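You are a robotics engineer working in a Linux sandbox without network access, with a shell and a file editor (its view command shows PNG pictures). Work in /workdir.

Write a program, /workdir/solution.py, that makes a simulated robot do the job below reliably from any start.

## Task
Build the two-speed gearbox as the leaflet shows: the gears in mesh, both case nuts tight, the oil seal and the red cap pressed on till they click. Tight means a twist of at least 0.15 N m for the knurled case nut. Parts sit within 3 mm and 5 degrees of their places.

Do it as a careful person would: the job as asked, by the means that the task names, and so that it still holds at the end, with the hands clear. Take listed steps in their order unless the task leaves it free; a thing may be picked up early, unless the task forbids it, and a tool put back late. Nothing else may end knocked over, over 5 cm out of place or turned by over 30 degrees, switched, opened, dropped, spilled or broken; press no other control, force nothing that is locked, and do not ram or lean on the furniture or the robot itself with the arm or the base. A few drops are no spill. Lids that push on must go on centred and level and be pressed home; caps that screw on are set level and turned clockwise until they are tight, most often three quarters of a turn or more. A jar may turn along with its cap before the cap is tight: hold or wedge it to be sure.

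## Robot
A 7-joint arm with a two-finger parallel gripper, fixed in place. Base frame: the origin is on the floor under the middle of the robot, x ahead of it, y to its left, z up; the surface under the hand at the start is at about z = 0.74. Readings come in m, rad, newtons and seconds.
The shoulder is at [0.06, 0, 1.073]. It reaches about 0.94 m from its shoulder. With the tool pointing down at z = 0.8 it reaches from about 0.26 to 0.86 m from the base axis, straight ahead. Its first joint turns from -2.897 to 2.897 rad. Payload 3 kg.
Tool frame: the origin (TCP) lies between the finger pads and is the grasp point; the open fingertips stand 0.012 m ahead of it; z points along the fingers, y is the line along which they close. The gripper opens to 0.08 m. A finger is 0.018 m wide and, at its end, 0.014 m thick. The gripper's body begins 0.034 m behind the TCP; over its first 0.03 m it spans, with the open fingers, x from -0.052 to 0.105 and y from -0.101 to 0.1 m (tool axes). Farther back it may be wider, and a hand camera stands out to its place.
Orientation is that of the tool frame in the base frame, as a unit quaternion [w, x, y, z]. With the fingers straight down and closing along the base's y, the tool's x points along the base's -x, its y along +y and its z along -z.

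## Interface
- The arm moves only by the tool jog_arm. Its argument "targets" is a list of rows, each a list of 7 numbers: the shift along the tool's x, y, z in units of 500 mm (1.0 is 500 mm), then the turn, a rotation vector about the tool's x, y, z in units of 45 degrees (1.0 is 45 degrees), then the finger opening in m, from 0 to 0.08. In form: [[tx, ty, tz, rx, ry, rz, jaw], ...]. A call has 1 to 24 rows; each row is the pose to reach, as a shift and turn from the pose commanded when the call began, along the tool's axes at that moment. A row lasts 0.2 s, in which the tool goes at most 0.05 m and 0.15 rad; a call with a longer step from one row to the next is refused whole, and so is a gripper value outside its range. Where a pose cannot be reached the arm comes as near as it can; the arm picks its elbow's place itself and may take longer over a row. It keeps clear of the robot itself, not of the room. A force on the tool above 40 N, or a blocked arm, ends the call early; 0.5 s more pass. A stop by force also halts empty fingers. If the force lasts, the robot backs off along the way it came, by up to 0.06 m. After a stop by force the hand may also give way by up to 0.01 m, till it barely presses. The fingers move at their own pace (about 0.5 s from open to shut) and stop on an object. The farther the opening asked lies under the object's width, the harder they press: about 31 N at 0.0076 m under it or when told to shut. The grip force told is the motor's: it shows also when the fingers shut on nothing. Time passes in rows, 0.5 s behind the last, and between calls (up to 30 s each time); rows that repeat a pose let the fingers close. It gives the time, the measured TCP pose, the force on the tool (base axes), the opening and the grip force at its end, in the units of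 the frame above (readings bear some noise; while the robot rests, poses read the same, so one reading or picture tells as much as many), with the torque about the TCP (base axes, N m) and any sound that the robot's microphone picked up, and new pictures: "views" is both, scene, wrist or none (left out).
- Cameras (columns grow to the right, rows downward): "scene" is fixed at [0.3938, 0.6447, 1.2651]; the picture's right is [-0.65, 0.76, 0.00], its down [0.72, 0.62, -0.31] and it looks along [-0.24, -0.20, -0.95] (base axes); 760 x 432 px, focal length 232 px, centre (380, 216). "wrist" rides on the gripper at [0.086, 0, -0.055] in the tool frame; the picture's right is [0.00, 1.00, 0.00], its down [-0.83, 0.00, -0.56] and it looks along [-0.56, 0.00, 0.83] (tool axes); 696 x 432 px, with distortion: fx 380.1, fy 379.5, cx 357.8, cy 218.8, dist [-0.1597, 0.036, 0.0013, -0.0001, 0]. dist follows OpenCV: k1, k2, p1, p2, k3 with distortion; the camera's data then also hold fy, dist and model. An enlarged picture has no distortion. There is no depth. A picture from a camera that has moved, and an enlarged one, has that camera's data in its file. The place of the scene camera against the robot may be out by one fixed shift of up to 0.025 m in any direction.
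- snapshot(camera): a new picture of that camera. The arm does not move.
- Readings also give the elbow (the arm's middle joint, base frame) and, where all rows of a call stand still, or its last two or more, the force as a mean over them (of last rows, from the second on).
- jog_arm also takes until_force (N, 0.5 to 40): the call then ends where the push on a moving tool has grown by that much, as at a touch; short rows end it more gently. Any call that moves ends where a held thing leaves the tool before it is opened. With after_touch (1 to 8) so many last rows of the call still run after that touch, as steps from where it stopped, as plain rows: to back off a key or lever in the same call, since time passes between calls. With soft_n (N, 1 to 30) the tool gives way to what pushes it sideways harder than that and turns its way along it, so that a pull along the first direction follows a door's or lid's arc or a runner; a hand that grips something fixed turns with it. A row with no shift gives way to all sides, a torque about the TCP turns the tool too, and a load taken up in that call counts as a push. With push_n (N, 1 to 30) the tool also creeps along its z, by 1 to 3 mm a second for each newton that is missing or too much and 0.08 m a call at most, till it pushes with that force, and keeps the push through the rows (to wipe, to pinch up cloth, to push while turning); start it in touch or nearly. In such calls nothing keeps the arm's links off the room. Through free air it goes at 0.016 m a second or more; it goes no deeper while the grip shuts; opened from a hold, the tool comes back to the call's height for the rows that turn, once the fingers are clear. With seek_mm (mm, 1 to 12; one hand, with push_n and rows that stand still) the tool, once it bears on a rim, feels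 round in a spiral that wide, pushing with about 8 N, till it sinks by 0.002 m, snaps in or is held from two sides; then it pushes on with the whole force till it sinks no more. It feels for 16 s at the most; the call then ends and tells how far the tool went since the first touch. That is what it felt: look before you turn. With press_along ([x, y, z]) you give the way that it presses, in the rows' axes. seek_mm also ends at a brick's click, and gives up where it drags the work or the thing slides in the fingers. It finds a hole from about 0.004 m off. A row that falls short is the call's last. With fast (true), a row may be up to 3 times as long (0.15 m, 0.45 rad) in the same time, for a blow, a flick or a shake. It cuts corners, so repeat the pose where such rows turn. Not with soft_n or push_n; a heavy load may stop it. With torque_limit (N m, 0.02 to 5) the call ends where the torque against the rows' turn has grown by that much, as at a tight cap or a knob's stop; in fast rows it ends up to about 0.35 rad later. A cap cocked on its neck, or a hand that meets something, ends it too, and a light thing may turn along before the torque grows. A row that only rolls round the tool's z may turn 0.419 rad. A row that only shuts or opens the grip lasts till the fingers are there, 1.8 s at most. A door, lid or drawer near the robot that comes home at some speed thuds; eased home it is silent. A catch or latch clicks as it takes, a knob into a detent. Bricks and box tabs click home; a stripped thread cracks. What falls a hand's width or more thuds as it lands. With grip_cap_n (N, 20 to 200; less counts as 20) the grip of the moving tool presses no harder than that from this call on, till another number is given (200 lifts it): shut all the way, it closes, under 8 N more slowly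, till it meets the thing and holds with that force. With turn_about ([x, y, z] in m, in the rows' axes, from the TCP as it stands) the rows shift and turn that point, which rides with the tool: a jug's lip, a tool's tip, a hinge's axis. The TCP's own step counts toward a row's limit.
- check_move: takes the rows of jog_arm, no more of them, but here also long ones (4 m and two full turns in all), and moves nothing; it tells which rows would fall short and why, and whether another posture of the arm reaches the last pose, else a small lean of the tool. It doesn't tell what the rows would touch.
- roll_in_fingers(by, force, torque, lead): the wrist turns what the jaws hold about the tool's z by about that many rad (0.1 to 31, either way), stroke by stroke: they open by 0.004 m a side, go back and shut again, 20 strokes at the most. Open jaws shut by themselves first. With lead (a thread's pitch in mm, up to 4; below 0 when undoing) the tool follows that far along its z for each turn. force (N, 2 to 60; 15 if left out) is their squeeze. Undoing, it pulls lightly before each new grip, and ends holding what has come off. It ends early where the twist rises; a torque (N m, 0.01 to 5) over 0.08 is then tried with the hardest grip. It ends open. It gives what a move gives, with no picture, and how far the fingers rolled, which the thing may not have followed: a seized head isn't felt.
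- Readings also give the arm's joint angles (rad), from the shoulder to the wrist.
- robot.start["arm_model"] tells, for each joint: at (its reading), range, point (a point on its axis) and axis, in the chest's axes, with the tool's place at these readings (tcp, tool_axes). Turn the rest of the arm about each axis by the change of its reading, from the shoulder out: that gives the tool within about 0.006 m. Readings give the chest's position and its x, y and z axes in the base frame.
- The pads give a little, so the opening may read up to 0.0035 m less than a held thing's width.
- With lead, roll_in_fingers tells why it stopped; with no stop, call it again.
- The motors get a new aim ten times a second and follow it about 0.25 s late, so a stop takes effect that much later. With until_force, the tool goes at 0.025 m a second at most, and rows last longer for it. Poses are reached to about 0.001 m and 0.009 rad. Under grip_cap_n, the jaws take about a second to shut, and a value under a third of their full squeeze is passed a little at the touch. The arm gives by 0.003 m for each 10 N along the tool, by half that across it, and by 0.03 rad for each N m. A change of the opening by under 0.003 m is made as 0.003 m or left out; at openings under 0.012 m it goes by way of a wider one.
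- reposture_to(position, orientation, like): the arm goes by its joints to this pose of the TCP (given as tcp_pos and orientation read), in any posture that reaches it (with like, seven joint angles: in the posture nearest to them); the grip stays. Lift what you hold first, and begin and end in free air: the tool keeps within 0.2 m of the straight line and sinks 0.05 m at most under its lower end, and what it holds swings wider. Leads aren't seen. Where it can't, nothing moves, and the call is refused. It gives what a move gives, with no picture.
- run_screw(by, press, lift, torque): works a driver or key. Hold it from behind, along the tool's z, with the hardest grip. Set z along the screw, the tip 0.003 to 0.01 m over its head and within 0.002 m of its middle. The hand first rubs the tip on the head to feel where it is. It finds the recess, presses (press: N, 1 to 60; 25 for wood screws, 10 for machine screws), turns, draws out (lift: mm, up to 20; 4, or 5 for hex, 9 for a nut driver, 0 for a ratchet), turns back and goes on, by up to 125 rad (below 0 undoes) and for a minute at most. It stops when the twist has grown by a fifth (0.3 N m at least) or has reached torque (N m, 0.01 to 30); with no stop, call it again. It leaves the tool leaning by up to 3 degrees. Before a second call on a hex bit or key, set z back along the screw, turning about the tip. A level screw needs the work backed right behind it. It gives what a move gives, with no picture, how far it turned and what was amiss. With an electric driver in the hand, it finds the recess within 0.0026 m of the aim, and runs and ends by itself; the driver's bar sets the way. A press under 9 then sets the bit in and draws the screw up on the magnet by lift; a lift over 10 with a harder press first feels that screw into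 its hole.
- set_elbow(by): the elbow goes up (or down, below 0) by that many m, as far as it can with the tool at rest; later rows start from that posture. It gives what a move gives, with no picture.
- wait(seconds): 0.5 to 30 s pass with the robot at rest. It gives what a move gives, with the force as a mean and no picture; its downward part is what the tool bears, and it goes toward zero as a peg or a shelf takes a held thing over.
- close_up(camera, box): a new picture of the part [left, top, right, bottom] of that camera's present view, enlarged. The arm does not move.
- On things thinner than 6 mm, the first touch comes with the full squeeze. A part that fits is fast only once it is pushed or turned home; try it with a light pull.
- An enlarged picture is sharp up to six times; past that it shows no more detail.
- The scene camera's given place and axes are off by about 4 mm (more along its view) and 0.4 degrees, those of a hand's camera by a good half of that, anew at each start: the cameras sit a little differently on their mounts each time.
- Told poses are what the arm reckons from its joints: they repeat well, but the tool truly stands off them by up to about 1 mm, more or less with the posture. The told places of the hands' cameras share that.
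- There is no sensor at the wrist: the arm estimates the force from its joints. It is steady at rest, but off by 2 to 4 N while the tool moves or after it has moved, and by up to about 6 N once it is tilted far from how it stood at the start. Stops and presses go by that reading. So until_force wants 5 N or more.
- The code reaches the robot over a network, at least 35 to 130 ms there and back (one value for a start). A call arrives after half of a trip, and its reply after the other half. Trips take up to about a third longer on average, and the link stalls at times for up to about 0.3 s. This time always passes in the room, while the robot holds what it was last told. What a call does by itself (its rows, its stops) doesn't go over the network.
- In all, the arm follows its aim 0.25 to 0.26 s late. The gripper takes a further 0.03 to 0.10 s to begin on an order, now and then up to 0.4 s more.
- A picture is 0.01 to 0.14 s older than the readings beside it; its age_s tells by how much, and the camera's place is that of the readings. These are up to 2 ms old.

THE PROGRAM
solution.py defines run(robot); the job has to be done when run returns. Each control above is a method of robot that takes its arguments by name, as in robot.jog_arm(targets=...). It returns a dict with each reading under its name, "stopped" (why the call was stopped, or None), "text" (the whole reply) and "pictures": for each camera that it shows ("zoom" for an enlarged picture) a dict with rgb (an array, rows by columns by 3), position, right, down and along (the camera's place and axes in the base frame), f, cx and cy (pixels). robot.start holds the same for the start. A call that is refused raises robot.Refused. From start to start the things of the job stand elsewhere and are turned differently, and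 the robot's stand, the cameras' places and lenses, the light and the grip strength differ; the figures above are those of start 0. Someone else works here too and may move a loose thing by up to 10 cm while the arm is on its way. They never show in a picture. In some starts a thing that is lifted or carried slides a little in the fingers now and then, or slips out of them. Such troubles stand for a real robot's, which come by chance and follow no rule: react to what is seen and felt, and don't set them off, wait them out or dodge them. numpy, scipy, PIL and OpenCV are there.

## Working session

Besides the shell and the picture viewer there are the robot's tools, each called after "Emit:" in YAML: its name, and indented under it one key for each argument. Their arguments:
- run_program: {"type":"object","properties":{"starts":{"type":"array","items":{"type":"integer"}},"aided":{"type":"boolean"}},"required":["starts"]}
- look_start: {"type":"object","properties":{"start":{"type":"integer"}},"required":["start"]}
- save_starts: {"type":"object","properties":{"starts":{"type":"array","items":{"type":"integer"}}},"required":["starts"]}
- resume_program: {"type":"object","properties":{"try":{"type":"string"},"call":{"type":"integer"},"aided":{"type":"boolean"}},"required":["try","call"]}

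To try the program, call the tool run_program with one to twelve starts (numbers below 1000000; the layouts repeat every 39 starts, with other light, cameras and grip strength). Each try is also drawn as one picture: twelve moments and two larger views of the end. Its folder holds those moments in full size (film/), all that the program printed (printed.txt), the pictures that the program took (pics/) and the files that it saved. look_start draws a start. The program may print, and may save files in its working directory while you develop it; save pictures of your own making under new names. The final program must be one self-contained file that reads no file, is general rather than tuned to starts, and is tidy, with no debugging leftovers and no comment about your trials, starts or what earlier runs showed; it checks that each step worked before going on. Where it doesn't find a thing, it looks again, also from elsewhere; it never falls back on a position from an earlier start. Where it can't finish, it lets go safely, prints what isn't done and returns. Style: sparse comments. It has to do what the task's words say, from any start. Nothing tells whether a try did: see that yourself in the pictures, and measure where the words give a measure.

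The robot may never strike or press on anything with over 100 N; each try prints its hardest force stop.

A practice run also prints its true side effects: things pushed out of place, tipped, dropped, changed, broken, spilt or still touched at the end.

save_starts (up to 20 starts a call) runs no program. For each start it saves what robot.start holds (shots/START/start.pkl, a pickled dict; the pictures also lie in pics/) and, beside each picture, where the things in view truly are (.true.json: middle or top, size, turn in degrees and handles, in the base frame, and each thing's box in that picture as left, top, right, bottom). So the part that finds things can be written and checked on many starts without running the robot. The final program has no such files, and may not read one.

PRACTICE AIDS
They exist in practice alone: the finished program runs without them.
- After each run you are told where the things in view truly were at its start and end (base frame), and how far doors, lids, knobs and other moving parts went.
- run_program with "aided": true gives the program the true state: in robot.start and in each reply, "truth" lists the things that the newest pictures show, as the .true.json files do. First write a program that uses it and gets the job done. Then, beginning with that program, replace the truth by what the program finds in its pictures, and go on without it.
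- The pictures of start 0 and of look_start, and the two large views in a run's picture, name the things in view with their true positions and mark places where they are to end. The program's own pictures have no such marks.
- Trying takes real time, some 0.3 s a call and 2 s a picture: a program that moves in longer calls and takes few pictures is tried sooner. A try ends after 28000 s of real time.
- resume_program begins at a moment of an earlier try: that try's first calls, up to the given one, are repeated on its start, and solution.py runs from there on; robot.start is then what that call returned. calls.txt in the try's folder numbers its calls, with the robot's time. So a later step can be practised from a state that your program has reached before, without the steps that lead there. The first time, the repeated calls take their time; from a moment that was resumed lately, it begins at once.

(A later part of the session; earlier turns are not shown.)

Emit:
run_program:
  starts: [144,146,147,148,175,181]

```text
start 144: the program ran to its end; ended at 2800 s after 872 calls; force stops 0; side effects: none; picture: runs/054_start144/film.png
truly, at the start (base frame, m): gearbox case middle [0.553, 0.324, 0.787], turned -47.0 degrees; ball bearing middle [0.278, 0.42, 0.754], turned -174.0 degrees; ball bearing middle [0.438, 0.427, 0.752], turned 38.0 degrees; long main shaft middle [0.349, 0.496, 0.791], turned -51.0 degrees; short lay shaft middle [0.481, 0.471, 0.777], turned -56.0 degrees; large gear middle [0.774, 0.181, 0.753], turned -135.0 degrees; small pinion middle [0.823, 0.269, 0.753], turned -176.0 degrees; black selector ring middle [0.663, 0.085, 0.755], turned -79.0 degrees; bronze spacer middle [0.806, 0.03, 0.755], turned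 40.0 degrees; large brass gear middle [0.86, 0.064, 0.753], turned -55.0 degrees; small brass gear middle [0.759, -0.021, 0.753], turned 125.0 degrees; thrust washer middle [0.79, 0.093, 0.758], turned -43.0 degrees; brass dowel middle [0.412, 0.471, 0.76], turned 69.0 degrees; green case gasket middle [0.247, 0.563, 0.758], turned -51.0 degrees; gearbox cover middle [0.413, 0.682, 0.773], turned -21.0 degrees; chain sprocket middle [0.705, 0.139, 0.753], turned 155.0 degrees
truly, at the end (base frame, m): gearbox case middle [0.57, 0.305, 0.787], turned -48.0 degrees; ball bearing middle [0.583, 0.291, 0.775], turned 150.0 degrees; long main shaft middle [0.557, 0.319, 0.811], turned -78.0 degrees; short lay shaft middle [0.583, 0.29, 0.799], turned -78.0 degrees; large gear middle [0.557, 0.319, 0.786], turned -109.0 degrees; small pinion middle [0.583, 0.29, 0.787], turned 101.0 degrees; large brass gear middle [0.557, 0.319, 0.807], turned 2.0 degrees; small brass gear middle [0.583, 0.29, 0.808], turned 163.0 degrees; thrust washer middle [0.557, 0.319, 0.813], turned -13.0 degrees; brass dowel middle [0.585, 0.357, 0.785], turned 155.0 degrees; brass dowel middle [0.548, 0.261, 0.785], turned 56.0 degrees; green case gasket middle [0.553, 0.305, 0.785], turned -49.0 degrees; gearbox cover middle [0.413, 0.682, 0.773], turned -21.0 degrees; chain sprocket middle [0.705, 0.139, 0.753], turned 155.0 degrees; knurled case nut middle [0.548, 0.563, 0.751], turned 130.0 degrees; knurled case nut middle [0.395, 0.4, 0.755], turned -105.0 degrees
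Trouble with the bearing: stopped in row 21: the held thing left the tool
Trouble with the bearing: the bearing could not be taken
Trouble with the large brass gear: stopped in row 12: the held thing left the tool
Trouble with the gasket: stopped in row 18: the held thing left the tool
Trouble with the gasket: there is no grip on the gasket
Trouble with the gasket: there is no grip on the gasket
Trouble with the gasket: there is no grip on the gasket
Trouble with the gasket: there is no grip on the gasket
Trouble with the gasket: there is no grip on the gasket
Trouble with the gasket: there is no grip on the gasket
Trouble with the gasket: there is no grip on the gasket
Trouble with the gasket: there is no grip on the gasket
Trouble with the gasket: there is no grip on the gasket
Trouble with the gasket: there is no grip on the gasket
Trouble with the gasket: there is no grip on the gasket
Trouble with the gasket: there is no grip on the gasket
Trouble with the gasket: there is no grip on the gasket
Trouble with the gasket: there is no grip on the gasket
Trouble with the gasket: there is no grip on the gasket
Stopped: the gasket is not fitted. Not fitted: gasket, cover, nut, nut, seal, sprocket, cap.

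start 146: the program ran to its end; ended at 1187 s after 695 calls; force stops 0; side effects: none; picture: runs/054_start146/film.png
truly, at the start (base frame, m): gearbox case middle [0.243, 0.587, 0.787], turned -83.0 degrees; ball bearing middle [0.055, 0.418, 0.754], turned 127.0 degrees; ball bearing middle [0.145, 0.406, 0.745], turned -5.0 degrees; long main shaft middle [0.016, 0.531, 0.791], turned -5.0 degrees; short lay shaft middle [0.054, 0.656, 0.777], turned 83.0 degrees; large gear middle [0.37, 0.432, 0.753], turned 120.0 degrees; small pinion middle [0.422, 0.545, 0.753], turned -67.0 degrees; black selector ring middle [0.626, 0.62, 0.755], turned -20.0 degrees; large brass gear middle [0.378, 0.632, 0.753], turned 59.0 degrees; small brass gear middle [0.664, 0.562, 0.753], turned -18.0 degrees; thrust washer middle [0.588, 0.56, 0.758], turned 0.0 degrees; green case gasket middle [-0.104, 0.504, 0.758], turned -5.0 degrees; gearbox cover middle [-0.161, 0.72, 0.77], turned -34.0 degrees; chain sprocket middle [0.519, 0.72, 0.751], turned -11.0 degrees; knurled case nut middle [0.12, 0.617, 0.755], turned 122.0 degrees; knurled case nut middle [0.102, 0.704, 0.755], turned -128.0 degrees
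truly, at the end (base frame, m): gearbox case middle [0.243, 0.586, 0.787], turned -83.0 degrees; green case gasket middle [0.243, 0.587, 0.785], turned -83.0 degrees; gearbox cover middle [0.243, 0.587, 0.809], turned -83.0 degrees; chain sprocket middle [0.24, 0.606, 0.84], turned 37.0 degrees; knurled case nut middle [0.25, 0.529, 0.828], turned 81.0 degrees; knurled case nut middle [0.236, 0.644, 0.828], turned -151.0 degrees; red shaft cap middle [0.241, 0.606, 0.851], turned -168.0 degrees; gearbox shaft board middle [-0.026, 0.57, 0.75], turned -5.0 degrees; gear board middle [0.518, 0.564, 0.748], turned 0.0 degrees; gearbox leaflet middle [0.22, 0.858, 0.873], turned -3.0 degrees
The gearbox is built.

start 147: the program ran to its end; ended at 1198 s after 681 calls; force stops 1, the hardest at 40 N; side effects: none; picture: runs/054_start147/film.png
truly, at the start (base frame, m): gearbox case middle [0.571, -0.092, 0.787], turned -169.0 degrees; ball bearing middle [0.391, 0.101, 0.754], turned -179.0 degrees; ball bearing middle [0.603, 0.174, 0.754], turned 84.0 degrees; long main shaft middle [0.479, 0.136, 0.791], turned -85.0 degrees; short lay shaft middle [0.48, 0.105, 0.777], turned 98.0 degrees; large gear middle [0.364, -0.26, 0.753], turned -122.0 degrees; small pinion middle [0.563, -0.348, 0.753], turned 171.0 degrees; black selector ring middle [0.574, -0.43, 0.755], turned 39.0 degrees; bronze spacer middle [0.498, -0.499, 0.755], turned 121.0 degrees; large brass gear middle [0.636, -0.254, 0.753], turned 17.0 degrees; small brass gear middle [0.479, -0.348, 0.753], turned 18.0 degrees; thrust washer middle [0.509, -0.457, 0.758], turned -88.0 degrees; brass dowel middle [0.593, 0.116, 0.76], turned 25.0 degrees; brass dowel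 middle [0.486, 0.171, 0.76], turned -18.0 degrees; green case gasket middle [0.431, 0.249, 0.758], turned -85.0 degrees; gearbox cover middle [0.634, 0.276, 0.773], turned 92.0 degrees
truly, at the end (base frame, m): gearbox case middle [0.569, -0.09, 0.787], turned -171.0 degrees; green case gasket middle [0.569, -0.09, 0.785], turned -171.0 degrees; gearbox cover middle [0.569, -0.09, 0.809], turned -171.0 degrees; chain sprocket middle [0.588, -0.088, 0.84], turned -51.0 degrees; knurled case nut middle [0.626, -0.081, 0.828], turned -166.0 degrees; knurled case nut middle [0.512, -0.099, 0.828], turned -135.0 degrees; red shaft cap middle [0.588, -0.087, 0.851], turned -126.0 degrees; gearbox shaft board middle [0.51, 0.184, 0.75], turned -85.0 degrees; gearbox leaflet middle [0.832, 0.006, 0.873], turned -90.0 degrees; gear board middle [0.511, -0.387, 0.748], turned -88.0 degrees
Trouble with the small brass gear: stopped in row 10: the held thing left the tool
Trouble with the gasket: stopped in row 6: the held thing left the tool
Trouble with the cap: stopped in row 5: the held thing left the tool
The gearbox is built.

start 148: the program ran to its end; ended at 1237 s after 714 calls; force stops 0; side effects: none; picture: runs/054_start148/film.png
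truly, at the start (base frame, m): gearbox case middle [0.591, -0.293, 0.787], turned 83.0 degrees; ball bearing middle [0.41, -0.083, 0.754], turned -90.0 degrees; ball bearing middle [0.372, -0.141, 0.754], turned 24.0 degrees; long main shaft middle [0.48, -0.083, 0.791], turned -90.0 degrees; short lay shaft middle [0.59, 0.12, 0.768], turned 178.0 degrees; large gear middle [0.461, -0.488, 0.753], turned 132.0 degrees; small pinion middle [0.429, -0.587, 0.753], turned 36.0 degrees; black selector ring middle [0.566, -0.688, 0.755], turned 156.0 degrees; bronze spacer middle [0.482, -0.683, 0.755], turned 44.0 degrees; large brass gear middle [0.546, -0.459, 0.753], turned -63.0 degrees; small brass gear middle [0.484, -0.57, 0.753], turned 88.0 degrees; thrust washer middle [0.508, -0.631, 0.758], turned -87.0 degrees; brass dowel middle [0.66, -0.06, 0.76], turned 36.0 degrees; green case gasket middle [0.443, 0.034, 0.758], turned -90.0 degrees; gearbox cover middle [0.612, 0.033, 0.773], turned -177.0 degrees; chain sprocket middle [0.638, -0.462, 0.753], turned -23.0 degrees
truly, at the end (base frame, m): gearbox case middle [0.59, -0.294, 0.787], turned 83.0 degrees; green case gasket middle [0.589, -0.294, 0.785], turned 84.0 degrees; gearbox cover middle [0.59, -0.294, 0.809], turned 84.0 degrees; chain sprocket middle [0.588, -0.313, 0.84], turned 11.0 degrees; knurled case nut middle [0.596, -0.236, 0.828], turned -28.0 degrees; red shaft cap middle [0.588, -0.313, 0.851], turned 3.0 degrees; gearbox shaft board middle [0.515, -0.038, 0.75], turned -90.0 degrees; gear board middle [0.509, -0.561, 0.748], turned -87.0 degrees; gearbox leaflet middle [0.822, -0.386, 0.873], turned -87.0 degrees
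Trouble with the large gear: stopped in row 2: the held thing left the tool
Trouble with the pinion: stopped in row 12: the held thing left the tool
Trouble with the seal: stopped in row 4: the held thing left the tool
The gearbox is built.

start 175: the program ran to its end; ended at 1321 s after 732 calls; force stops 0; side effects: none; picture: runs/054_start175/film.png
truly, at the start (base frame, m): gearbox case middle [0.245, 0.585, 0.787], turned -5.0 degrees; ball bearing middle [0.068, 0.397, 0.754], turned 63.0 degrees; ball bearing middle [0.076, 0.661, 0.751], turned -56.0 degrees; long main shaft middle [0.005, 0.475, 0.791], turned -7.0 degrees; short lay shaft middle [0.107, 0.376, 0.768], turned 82.0 degrees; large gear middle [0.455, 0.364, 0.753], turned 66.0 degrees; small pinion middle [0.553, 0.372, 0.753], turned 123.0 degrees; black selector ring middle [0.615, 0.554, 0.755], turned 70.0 degrees; bronze spacer middle [0.451, 0.545, 0.755], turned -75.0 degrees; large brass gear middle [0.526, 0.633, 0.753], turned 143.0 degrees; small brass gear middle [0.517, 0.443, 0.753], turned -140.0 degrees; thrust washer middle [0.62, 0.495, 0.758], turned 3.0 degrees; green case gasket middle [-0.115, 0.452, 0.758], turned -7.0 degrees; gearbox cover middle [-0.088, 0.649, 0.773], turned 125.0 degrees; chain sprocket middle [0.655, 0.656, 0.751], turned -25.0 degrees; knurled case nut middle [-0.13, 0.348, 0.746], turned 98.0 degrees
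truly, at the end (base frame, m): gearbox case middle [0.246, 0.584, 0.787], turned -6.0 degrees; green case gasket middle [0.246, 0.584, 0.785], turned -7.0 degrees; gearbox cover middle [0.246, 0.584, 0.809], turned -6.0 degrees; chain sprocket middle [0.227, 0.586, 0.84], turned -100.0 degrees; knurled case nut middle [0.188, 0.59, 0.828], turned 128.0 degrees; knurled case nut middle [0.304, 0.577, 0.828], turned -109.0 degrees; red shaft cap middle [0.226, 0.586, 0.851], turned -68.0 degrees; gearbox shaft board middle [-0.035, 0.515, 0.75], turned -7.0 degrees; gear board middle [0.55, 0.497, 0.748], turned 3.0 degrees; gearbox leaflet middle [0.33, 0.814, 0.873], turned -4.0 degrees
Trouble with the pinion: the pinion has left the fingers
Trouble with the gasket: stopped in row 1: the held thing left the tool
The gearbox is built.

start 181: the program ran to its end; ended at 1217 s after 709 calls; force stops 0; side effects: none; picture: runs/054_start181/film.png
truly, at the start (base frame, m): gearbox case middle [0.606, 0.454, 0.787], turned -46.0 degrees; ball bearing middle [0.383, 0.46, 0.754], turned 25.0 degrees; ball bearing middle [0.358, 0.41, 0.754], turned 49.0 degrees; long main shaft middle [0.361, 0.533, 0.791], turned -39.0 degrees; short lay shaft middle [0.421, 0.625, 0.777], turned -114.0 degrees; large gear middle [0.704, 0.207, 0.753], turned 149.0 degrees; small pinion middle [0.865, 0.202, 0.753], turned 97.0 degrees; black selector ring middle [0.66, 0.129, 0.755], turned -124.0 degrees; bronze spacer middle [0.705, 0.341, 0.755], turned 11.0 degrees; large brass gear middle [0.773, 0.265, 0.753], turned 140.0 degrees; small brass gear middle [0.836, 0.125, 0.753], turned -44.0 degrees; thrust washer middle [0.777, 0.164, 0.758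], turned -48.0 degrees; brass dowel middle [0.427, 0.58, 0.76], turned 143.0 degrees; brass dowel middle [0.487, 0.646, 0.76], turned 87.0 degrees; green case gasket middle [0.247, 0.577, 0.758], turned -39.0 degrees; gearbox cover middle [0.339, 0.718, 0.773], turned -7.0 degrees
truly, at the end (base frame, m): gearbox case middle [0.605, 0.453, 0.787], turned -46.0 degrees; green case gasket middle [0.606, 0.453, 0.785], turned -46.0 degrees; gearbox cover middle [0.606, 0.454, 0.809], turned -46.0 degrees; chain sprocket middle [0.592, 0.468, 0.84], turned -2.0 degrees; knurled case nut middle [0.565, 0.495, 0.828], turned -6.0 degrees; knurled case nut middle [0.646, 0.412, 0.828], turned -62.0 degrees; red shaft cap middle [0.592, 0.467, 0.851], turned 73.0 degrees; gearbox shaft board middle [0.348, 0.588, 0.75], turned -39.0 degrees; gear board middle [0.734, 0.22, 0.748], turned -48.0 degrees
Trouble with the lay shaft: stopped in row 3: the held thing left the tool
Trouble with the spacer: the spacer does not go in
Trouble with the nut: the nut does not go in
The gearbox is built.
```

```bash
cd /workdir; ls runs/054_start144; ls runs/054_start144/pics | wc -l; ls runs/054_start144/pics | tail -5
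```

```text
calls.txt
film
film.png
pics
printed.txt
solution.py
650
928_zoom.png
930_zoom.json
930_zoom.png
932_zoom.json
932_zoom.png
```

View /workdir/runs/054_start144/film.png

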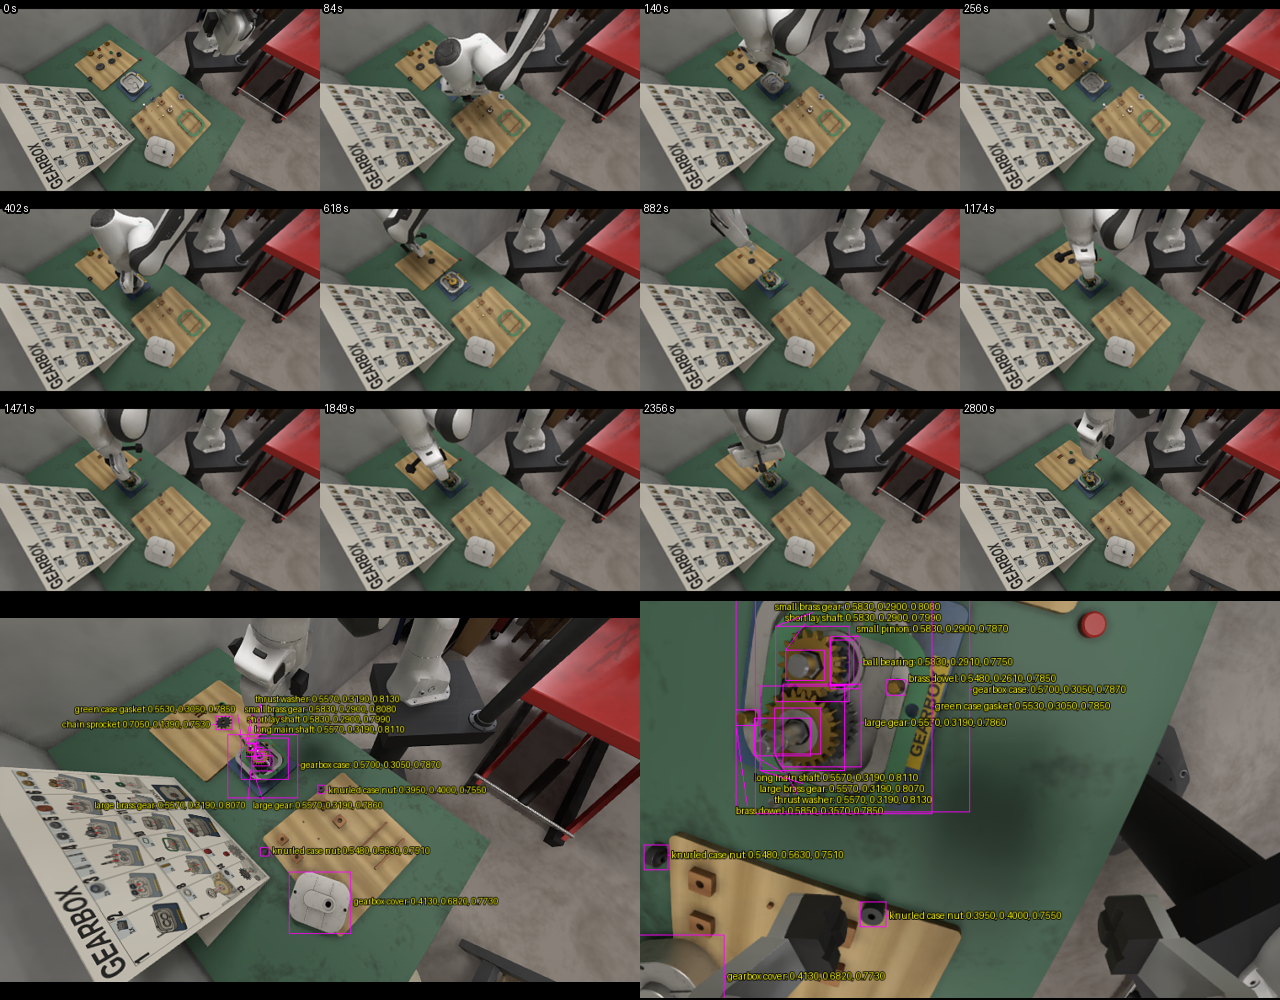

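```bash
cd /workdir; cmp solution.py bak/final_03.py && echo same; for b in 048 051 054; do for d in runs/${b}_start*; do echo $d $(stat -c '%w' $d | cut -c12-19) $(stat -c '%y' $d/solution.py | cut -c12-19) $(stat -c '%y' $d/pics/$(ls -tr $d/pics | head -1) | cut -c12-19) $(stat -c '%y' $d/film.png | cut -c12-19); done; done
```

```text
same
runs/048_start117 00:51:18 00:51:18 00:00:00 00:00:00
runs/048_start120 00:51:34 00:51:34 00:00:00 00:00:00
runs/048_start122 00:51:16 00:51:16 00:00:00 00:00:00
runs/048_start123 00:51:17 00:51:17 00:00:00 00:00:00
runs/048_start127 00:51:17 00:51:17 00:00:00 00:00:00
runs/048_start130 00:51:37 00:51:37 00:00:00 00:00:00
runs/051_start133 03:22:12 03:22:12 00:00:00 00:00:00
runs/051_start136 03:22:23 03:22:23 00:00:00 00:00:00
runs/051_start138 03:22:22 03:22:22 00:00:00 00:00:00
runs/051_start139 03:22:13 03:22:13 00:00:00 00:00:00
runs/051_start140 03:22:12 03:22:12 00:00:00 00:00:00
runs/051_start142 03:22:13 03:22:13 00:00:00 00:00:00
runs/054_start144 06:12:05 06:12:05 00:00:00 00:00:00
runs/054_start146 06:12:04 06:12:04 00:00:00 00:00:00
runs/054_start147 06:11:51 06:11:51 00:00:00 00:00:00
runs/054_start148 06:11:51 06:11:51 00:00:00 00:00:00
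runs/054_start175 06:11:51 06:11:51 00:00:00 00:00:00
runs/054_start181 06:11:51 06:11:51 00:00:00 00:00:00
```

```bash
cd /workdir; for b in 047 048 049 051 052 053 054; do for d in runs/${b}_start*; do echo $d $(stat -c '%w' $d | cut -c12-19) $(stat -c '%w' $d/film.png | cut -c12-19) $(stat -c '%z' $d/printed.txt | cut -c12-19) $(wc -l < $d/calls.txt) $(tail -1 $d/calls.txt | cut -c1-40); done; done | grep -v 052_ ; for b in 040 041 042 043 044 045 046; do for d in runs/${b}_start*; do echo $d $(stat -c '%w' $d | cut -c12-19) $(stat -c '%w' $d/film.png | cut -c12-19) $(wc -l < $d/calls.txt); done; done
```

```text
runs/047_start37 00:49:11 00:50:25 00:49:27 935 935 1764.8 s jog_arm
runs/048_start117 00:51:18 02:00:08 01:59:34 660 660 1131.5 s jog_arm
runs/048_start120 00:51:34 02:03:18 02:02:44 658 658 1162.1 s jog_arm
runs/048_start122 00:51:16 02:02:40 02:02:02 732 732 1232.6 s jog_arm
runs/048_start123 00:51:17 02:06:58 02:06:17 816 816 1387.0 s jog_arm
runs/048_start127 00:51:17 02:06:26 02:05:39 803 803 1463.7 s jog_arm
runs/048_start130 00:51:37 02:01:59 02:01:23 671 671 1139.7 s jog_arm
runs/049_start123 02:08:59 02:58:57 02:58:25 743 743 1297.2 s jog_arm
runs/051_start133 03:22:12 04:33:45 04:33:06 721 721 1272.5 s jog_arm
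runs/051_start136 03:22:23 04:28:23 04:27:30 809 809 1487.7 s jog_arm
runs/051_start138 03:22:22 04:22:39 04:22:09 669 669 1178.1 s jog_arm
runs/051_start139 03:22:13 04:21:24 04:20:55 648 648 1127.7 s jog_arm
runs/051_start140 03:22:12 04:23:22 04:22:54 669 669 1140.8 s jog_arm
runs/051_start142 03:22:13 03:58:11 03:57:44 527 527 993.3 s jog_arm
runs/053_start19 06:08:02 06:10:38 06:10:20 69 69 119.2 s close_up
runs/053_start58 06:08:02 06:11:13 06:10:58 82 82 153.1 s close_up
runs/054_start144 06:12:05 07:08:31 07:06:50 872 872 2799.9 s jog_arm
runs/054_start146 06:12:04 07:07:33 07:06:43 695 695 1186.6 s jog_arm
runs/054_start147 06:11:51 07:12:06 07:11:01 681 681 1197.8 s jog_arm
runs/054_start148 06:11:51 07:21:53 07:21:14 714 714 1236.9 s jog_arm
runs/054_start175 06:11:51 07:14:37 07:14:04 731 731 1321.1 s jog_arm
runs/054_start181 06:11:51 07:22:43 07:22:16 709 709 1217.0 s jog_arm
runs/040_start37 22:26:39 22:26:55 10
runs/041_start37 22:27:19 23:01:16 932
runs/042_start37 00:39:36 00:40:48 942
runs/043_start37 00:41:32 00:42:48 934
runs/044_start37 00:43:41 00:44:55 931
runs/045_start37 00:45:17 00:46:12 935
runs/046_start37 00:46:42 00:47:58 935
```

View /workdir/runs/054_start148/film.png

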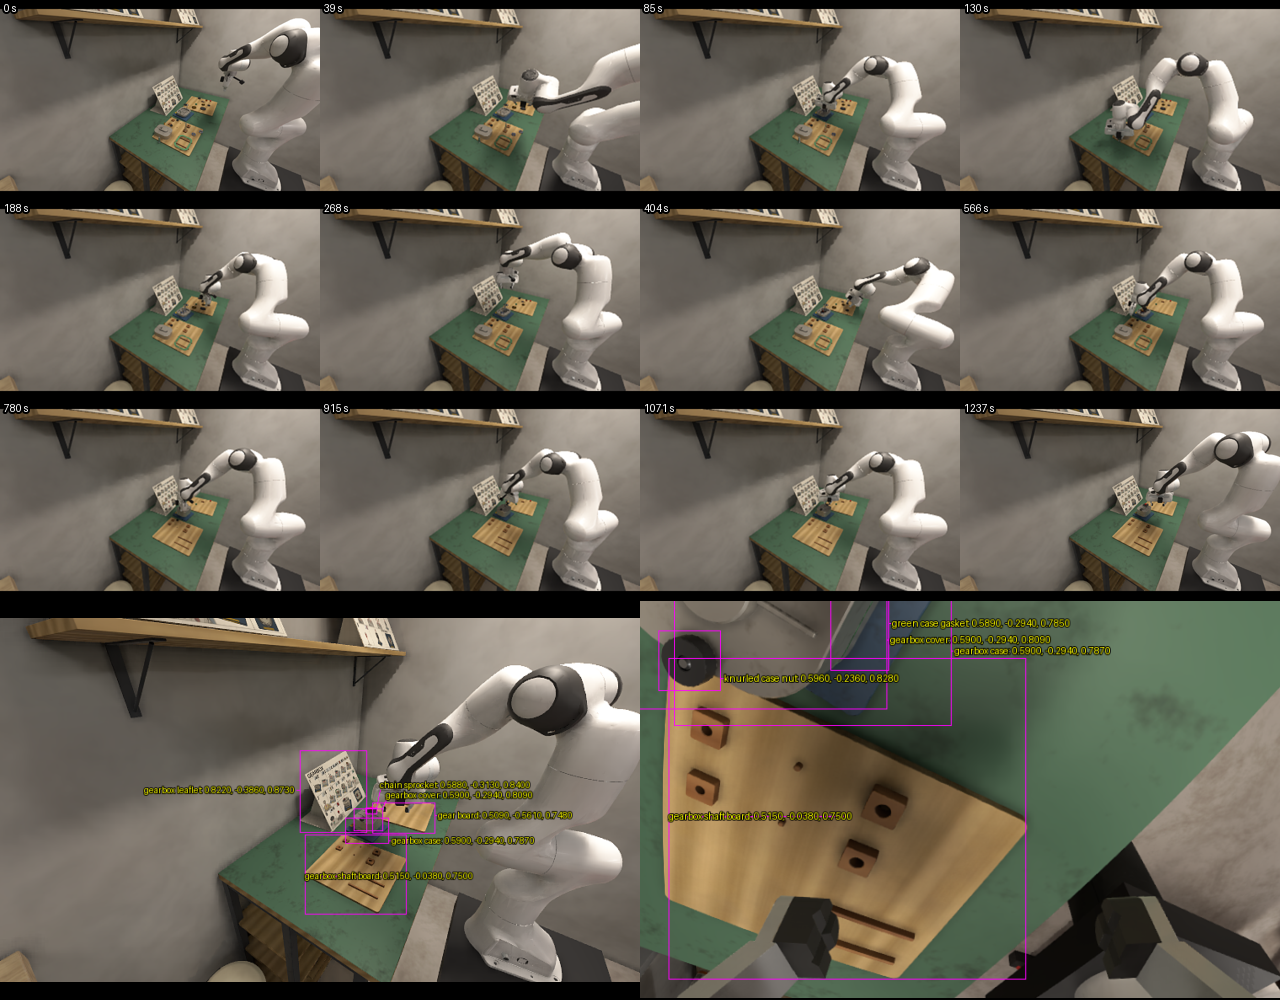

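View /workdir/runs/054_start181/film.png

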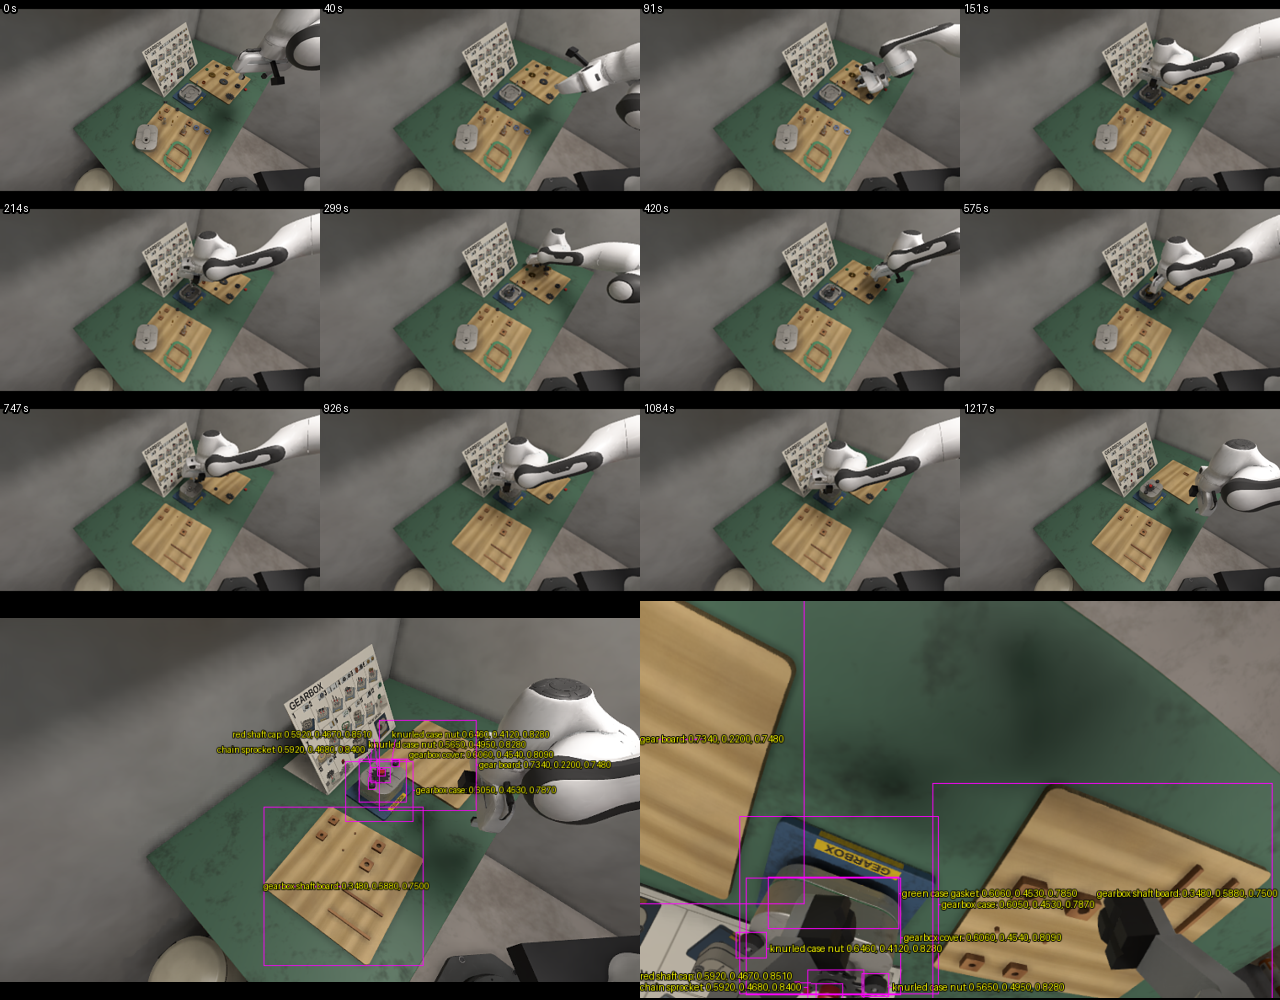

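Emit:
run_program:
  starts: [149,150,151,152]

```text
start 149: the program ran to its end; ended at 1355 s after 748 calls; force stops 0; side effects: none; picture: runs/055_start149/film.png
truly, at the start (base frame, m): gearbox case middle [0.608, -0.157, 0.787], turned 2.0 degrees; ball bearing middle [0.706, 0.112, 0.754], turned 162.0 degrees; ball bearing middle [0.764, 0.126, 0.754], turned -45.0 degrees; long main shaft middle [0.58, 0.067, 0.791], turned -90.0 degrees; short lay shaft middle [0.775, 0.052, 0.768], turned 148.0 degrees; large gear middle [0.512, -0.468, 0.753], turned -23.0 degrees; small pinion middle [0.604, -0.27, 0.753], turned -160.0 degrees; black selector ring middle [0.67, -0.56, 0.755], turned -147.0 degrees; bronze spacer middle [0.661, -0.411, 0.755], turned 119.0 degrees; large brass gear middle [0.601, -0.338, 0.753], turned -154.0 degrees; small brass gear middle [0.531, -0.33, 0.753], turned -138.0 degrees; thrust washer middle [0.61, -0.488, 0.758], turned -90.0 degrees; brass dowel middle [0.613, -0.009, 0.76], turned -80.0 degrees; brass dowel middle [0.532, 0.007, 0.76], turned 162.0 degrees; green case gasket middle [0.543, 0.184, 0.758], turned -90.0 degrees; gearbox cover middle [0.681, 0.26, 0.773], turned -170.0 degrees
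truly, at the end (base frame, m): gearbox case middle [0.608, -0.157, 0.787], turned 2.0 degrees; green case gasket middle [0.608, -0.156, 0.785], turned 2.0 degrees; gearbox cover middle [0.608, -0.157, 0.809], turned 2.0 degrees; chain sprocket middle [0.588, -0.157, 0.84], turned 175.0 degrees; knurled case nut middle [0.55, -0.159, 0.828], turned 48.0 degrees; knurled case nut middle [0.666, -0.155, 0.828], turned -9.0 degrees; red shaft cap middle [0.588, -0.157, 0.851], turned 160.0 degrees; gearbox shaft board middle [0.615, 0.112, 0.75], turned -90.0 degrees; gear board middle [0.616, -0.418, 0.748], turned -90.0 degrees; gearbox leaflet middle [0.912, -0.084, 0.873], turned -88.0 degrees
Trouble in moving the nut: the nut could not be taken
Trouble with the sprocket: stopped in row 12: the held thing left the tool
The gearbox is built.

start 150: the program ran to its end; ended at 1258 s after 728 calls; force stops 0; side effects: none; picture: runs/055_start150/film.png
truly, at the start (base frame, m): gearbox case middle [0.614, 0.325, 0.787], turned -37.0 degrees; ball bearing middle [0.519, 0.473, 0.754], turned -10.0 degrees; ball bearing middle [0.436, 0.336, 0.754], turned -21.0 degrees; long main shaft middle [0.404, 0.443, 0.791], turned -50.0 degrees; short lay shaft middle [0.336, 0.628, 0.777], turned 170.0 degrees; large gear middle [0.6, 0.114, 0.753], turned 96.0 degrees; small pinion middle [0.698, 0.068, 0.753], turned 85.0 degrees; black selector ring middle [0.866, 0.011, 0.755], turned 179.0 degrees; bronze spacer middle [0.754, -0.057, 0.755], turned 134.0 degrees; large brass gear middle [0.697, 0.185, 0.753], turned -12.0 degrees; small brass gear middle [0.826, -0.056, 0.753], turned -65.0 degrees; thrust washer middle [0.825,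 0.052, 0.758], turned -43.0 degrees; brass dowel middle [0.489, 0.545, 0.76], turned 7.0 degrees; green case gasket middle [0.3, 0.509, 0.758], turned -50.0 degrees; gearbox cover middle [0.454, 0.641, 0.773], turned -141.0 degrees; chain sprocket middle [0.857, 0.214, 0.753], turned 30.0 degrees
truly, at the end (base frame, m): gearbox case middle [0.614, 0.324, 0.787], turned -36.0 degrees; green case gasket middle [0.614, 0.324, 0.785], turned -36.0 degrees; gearbox cover middle [0.614, 0.324, 0.809], turned -36.0 degrees; chain sprocket middle [0.599, 0.336, 0.84], turned 115.0 degrees; knurled case nut middle [0.567, 0.358, 0.828], turned 17.0 degrees; knurled case nut middle [0.661, 0.29, 0.828], turned -119.0 degrees; red shaft cap middle [0.599, 0.336, 0.851], turned 12.0 degrees; gearbox shaft board middle [0.401, 0.5, 0.75], turned -50.0 degrees; gear board middle [0.777, 0.104, 0.748], turned -43.0 degrees; gearbox leaflet middle [0.797, 0.499, 0.873], turned -46.0 degrees
The gearbox is built.

start 151: the program ran to its end; ended at 1249 s after 731 calls; force stops 0; side effects: none; picture: runs/055_start151/film.png
truly, at the start (base frame, m): gearbox case middle [0.549, -0.216, 0.787], turned -88.0 degrees; ball bearing middle [0.49, -0.091, 0.753], turned 159.0 degrees; ball bearing middle [0.389, 0.034, 0.754], turned 81.0 degrees; long main shaft middle [0.48, 0.017, 0.791], turned -90.0 degrees; short lay shaft middle [0.663, -0.056, 0.777], turned 124.0 degrees; large gear middle [0.359, -0.309, 0.75], turned -21.0 degrees; small pinion middle [0.369, -0.495, 0.753], turned -84.0 degrees; black selector ring middle [0.482, -0.356, 0.755], turned 111.0 degrees; bronze spacer middle [0.673, -0.551, 0.751], turned 24.0 degrees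; large brass gear middle [0.632, -0.604, 0.753], turned 1.0 degrees; small brass gear middle [0.534, -0.593, 0.753], turned 52.0 degrees; thrust washer middle [0.51, -0.538, 0.758], turned -90.0 degrees; brass dowel middle [0.45, 0.02, 0.76], turned 79.0 degrees; brass dowel middle [0.412, -0.094, 0.751], turned 100.0 degrees; green case gasket middle [0.443, 0.134, 0.758], turned -90.0 degrees; gearbox cover middle [0.67, 0.142, 0.772], turned -113.0 degrees
truly, at the end (base frame, m): gearbox case middle [0.549, -0.215, 0.787], turned -87.0 degrees; green case gasket middle [0.549, -0.215, 0.785], turned -87.0 degrees; gearbox cover middle [0.549, -0.215, 0.809], turned -87.0 degrees; chain sprocket middle [0.548, -0.195, 0.84], turned 4.0 degrees; knurled case nut middle [0.546, -0.157, 0.828], turned -159.0 degrees; knurled case nut middle [0.552, -0.273, 0.828], turned 85.0 degrees; red shaft cap middle [0.548, -0.195, 0.851], turned 165.0 degrees; gearbox shaft board middle [0.515, 0.062, 0.75], turned -90.0 degrees; gearbox leaflet middle [0.826, -0.296, 0.873], turned -90.0 degrees; gear board middle [0.515, -0.468, 0.748], turned -90.0 degrees
Trouble with the bearing: stopped in row 5: the held thing left the tool
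Trouble with the bearing: stopped in row 3: the held thing left the tool
Trouble with the selector ring: stopped in row 4: the held thing left the tool
The gearbox is built.

start 152: the program ran to its end; ended at 1514 s after 711 calls; force stops 0; side effects: none; picture: runs/055_start152/film.png
truly, at the start (base frame, m): gearbox case middle [0.205, 0.581, 0.787], turned -1.0 degrees; ball bearing middle [-0.031, 0.409, 0.754], turned -85.0 degrees; ball bearing middle [-0.004, 0.462, 0.754], turned -106.0 degrees; long main shaft middle [-0.035, 0.523, 0.791], turned 1.0 degrees; short lay shaft middle [0.078, 0.562, 0.768], turned 2.0 degrees; large gear middle [0.556, 0.474, 0.753], turned 0.0 degrees; small pinion middle [0.616, 0.62, 0.753], turned -55.0 degrees; black selector ring middle [0.451, 0.445, 0.755], turned -140.0 degrees; bronze spacer middle [0.309, 0.422, 0.75], turned -90.0 degrees; large brass gear middle [0.366, 0.458, 0.753], turned -51.0 degrees; small brass gear middle [0.449, 0.599, 0.753], turned 53.0 degrees; thrust washer middle [0.538, 0.56, 0.758], turned 0.0 degrees; green case gasket middle [-0.151, 0.485, 0.758], turned 1.0 degrees; gearbox cover middle [-0.179, 0.717, 0.771], turned 131.0 degrees; chain sprocket middle [0.523, 0.72, 0.751], turned 159.0 degrees; knurled case nut middle [-0.105, 0.583, 0.755], turned -62.0 degrees
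truly, at the end (base frame, m): gearbox case middle [0.206, 0.579, 0.787], turned 0.0 degrees; green case gasket middle [0.206, 0.58, 0.785], turned 0.0 degrees; gearbox cover middle [0.206, 0.579, 0.809], turned 0.0 degrees; chain sprocket middle [0.186, 0.58, 0.84], turned 43.0 degrees; knurled case nut middle [0.148, 0.58, 0.828], turned -126.0 degrees; knurled case nut middle [0.264, 0.579, 0.828], turned 165.0 degrees; red shaft cap middle [0.186, 0.58, 0.851], turned 43.0 degrees; gearbox shaft board middle [-0.08, 0.558, 0.75], turned 1.0 degrees; gear board middle [0.468, 0.565, 0.748], turned 0.0 degrees; gearbox leaflet middle [0.223, 0.877, 0.873], turned 1.0 degrees
Trouble in moving the cap: the cap could not be taken
The gearbox is built.
```

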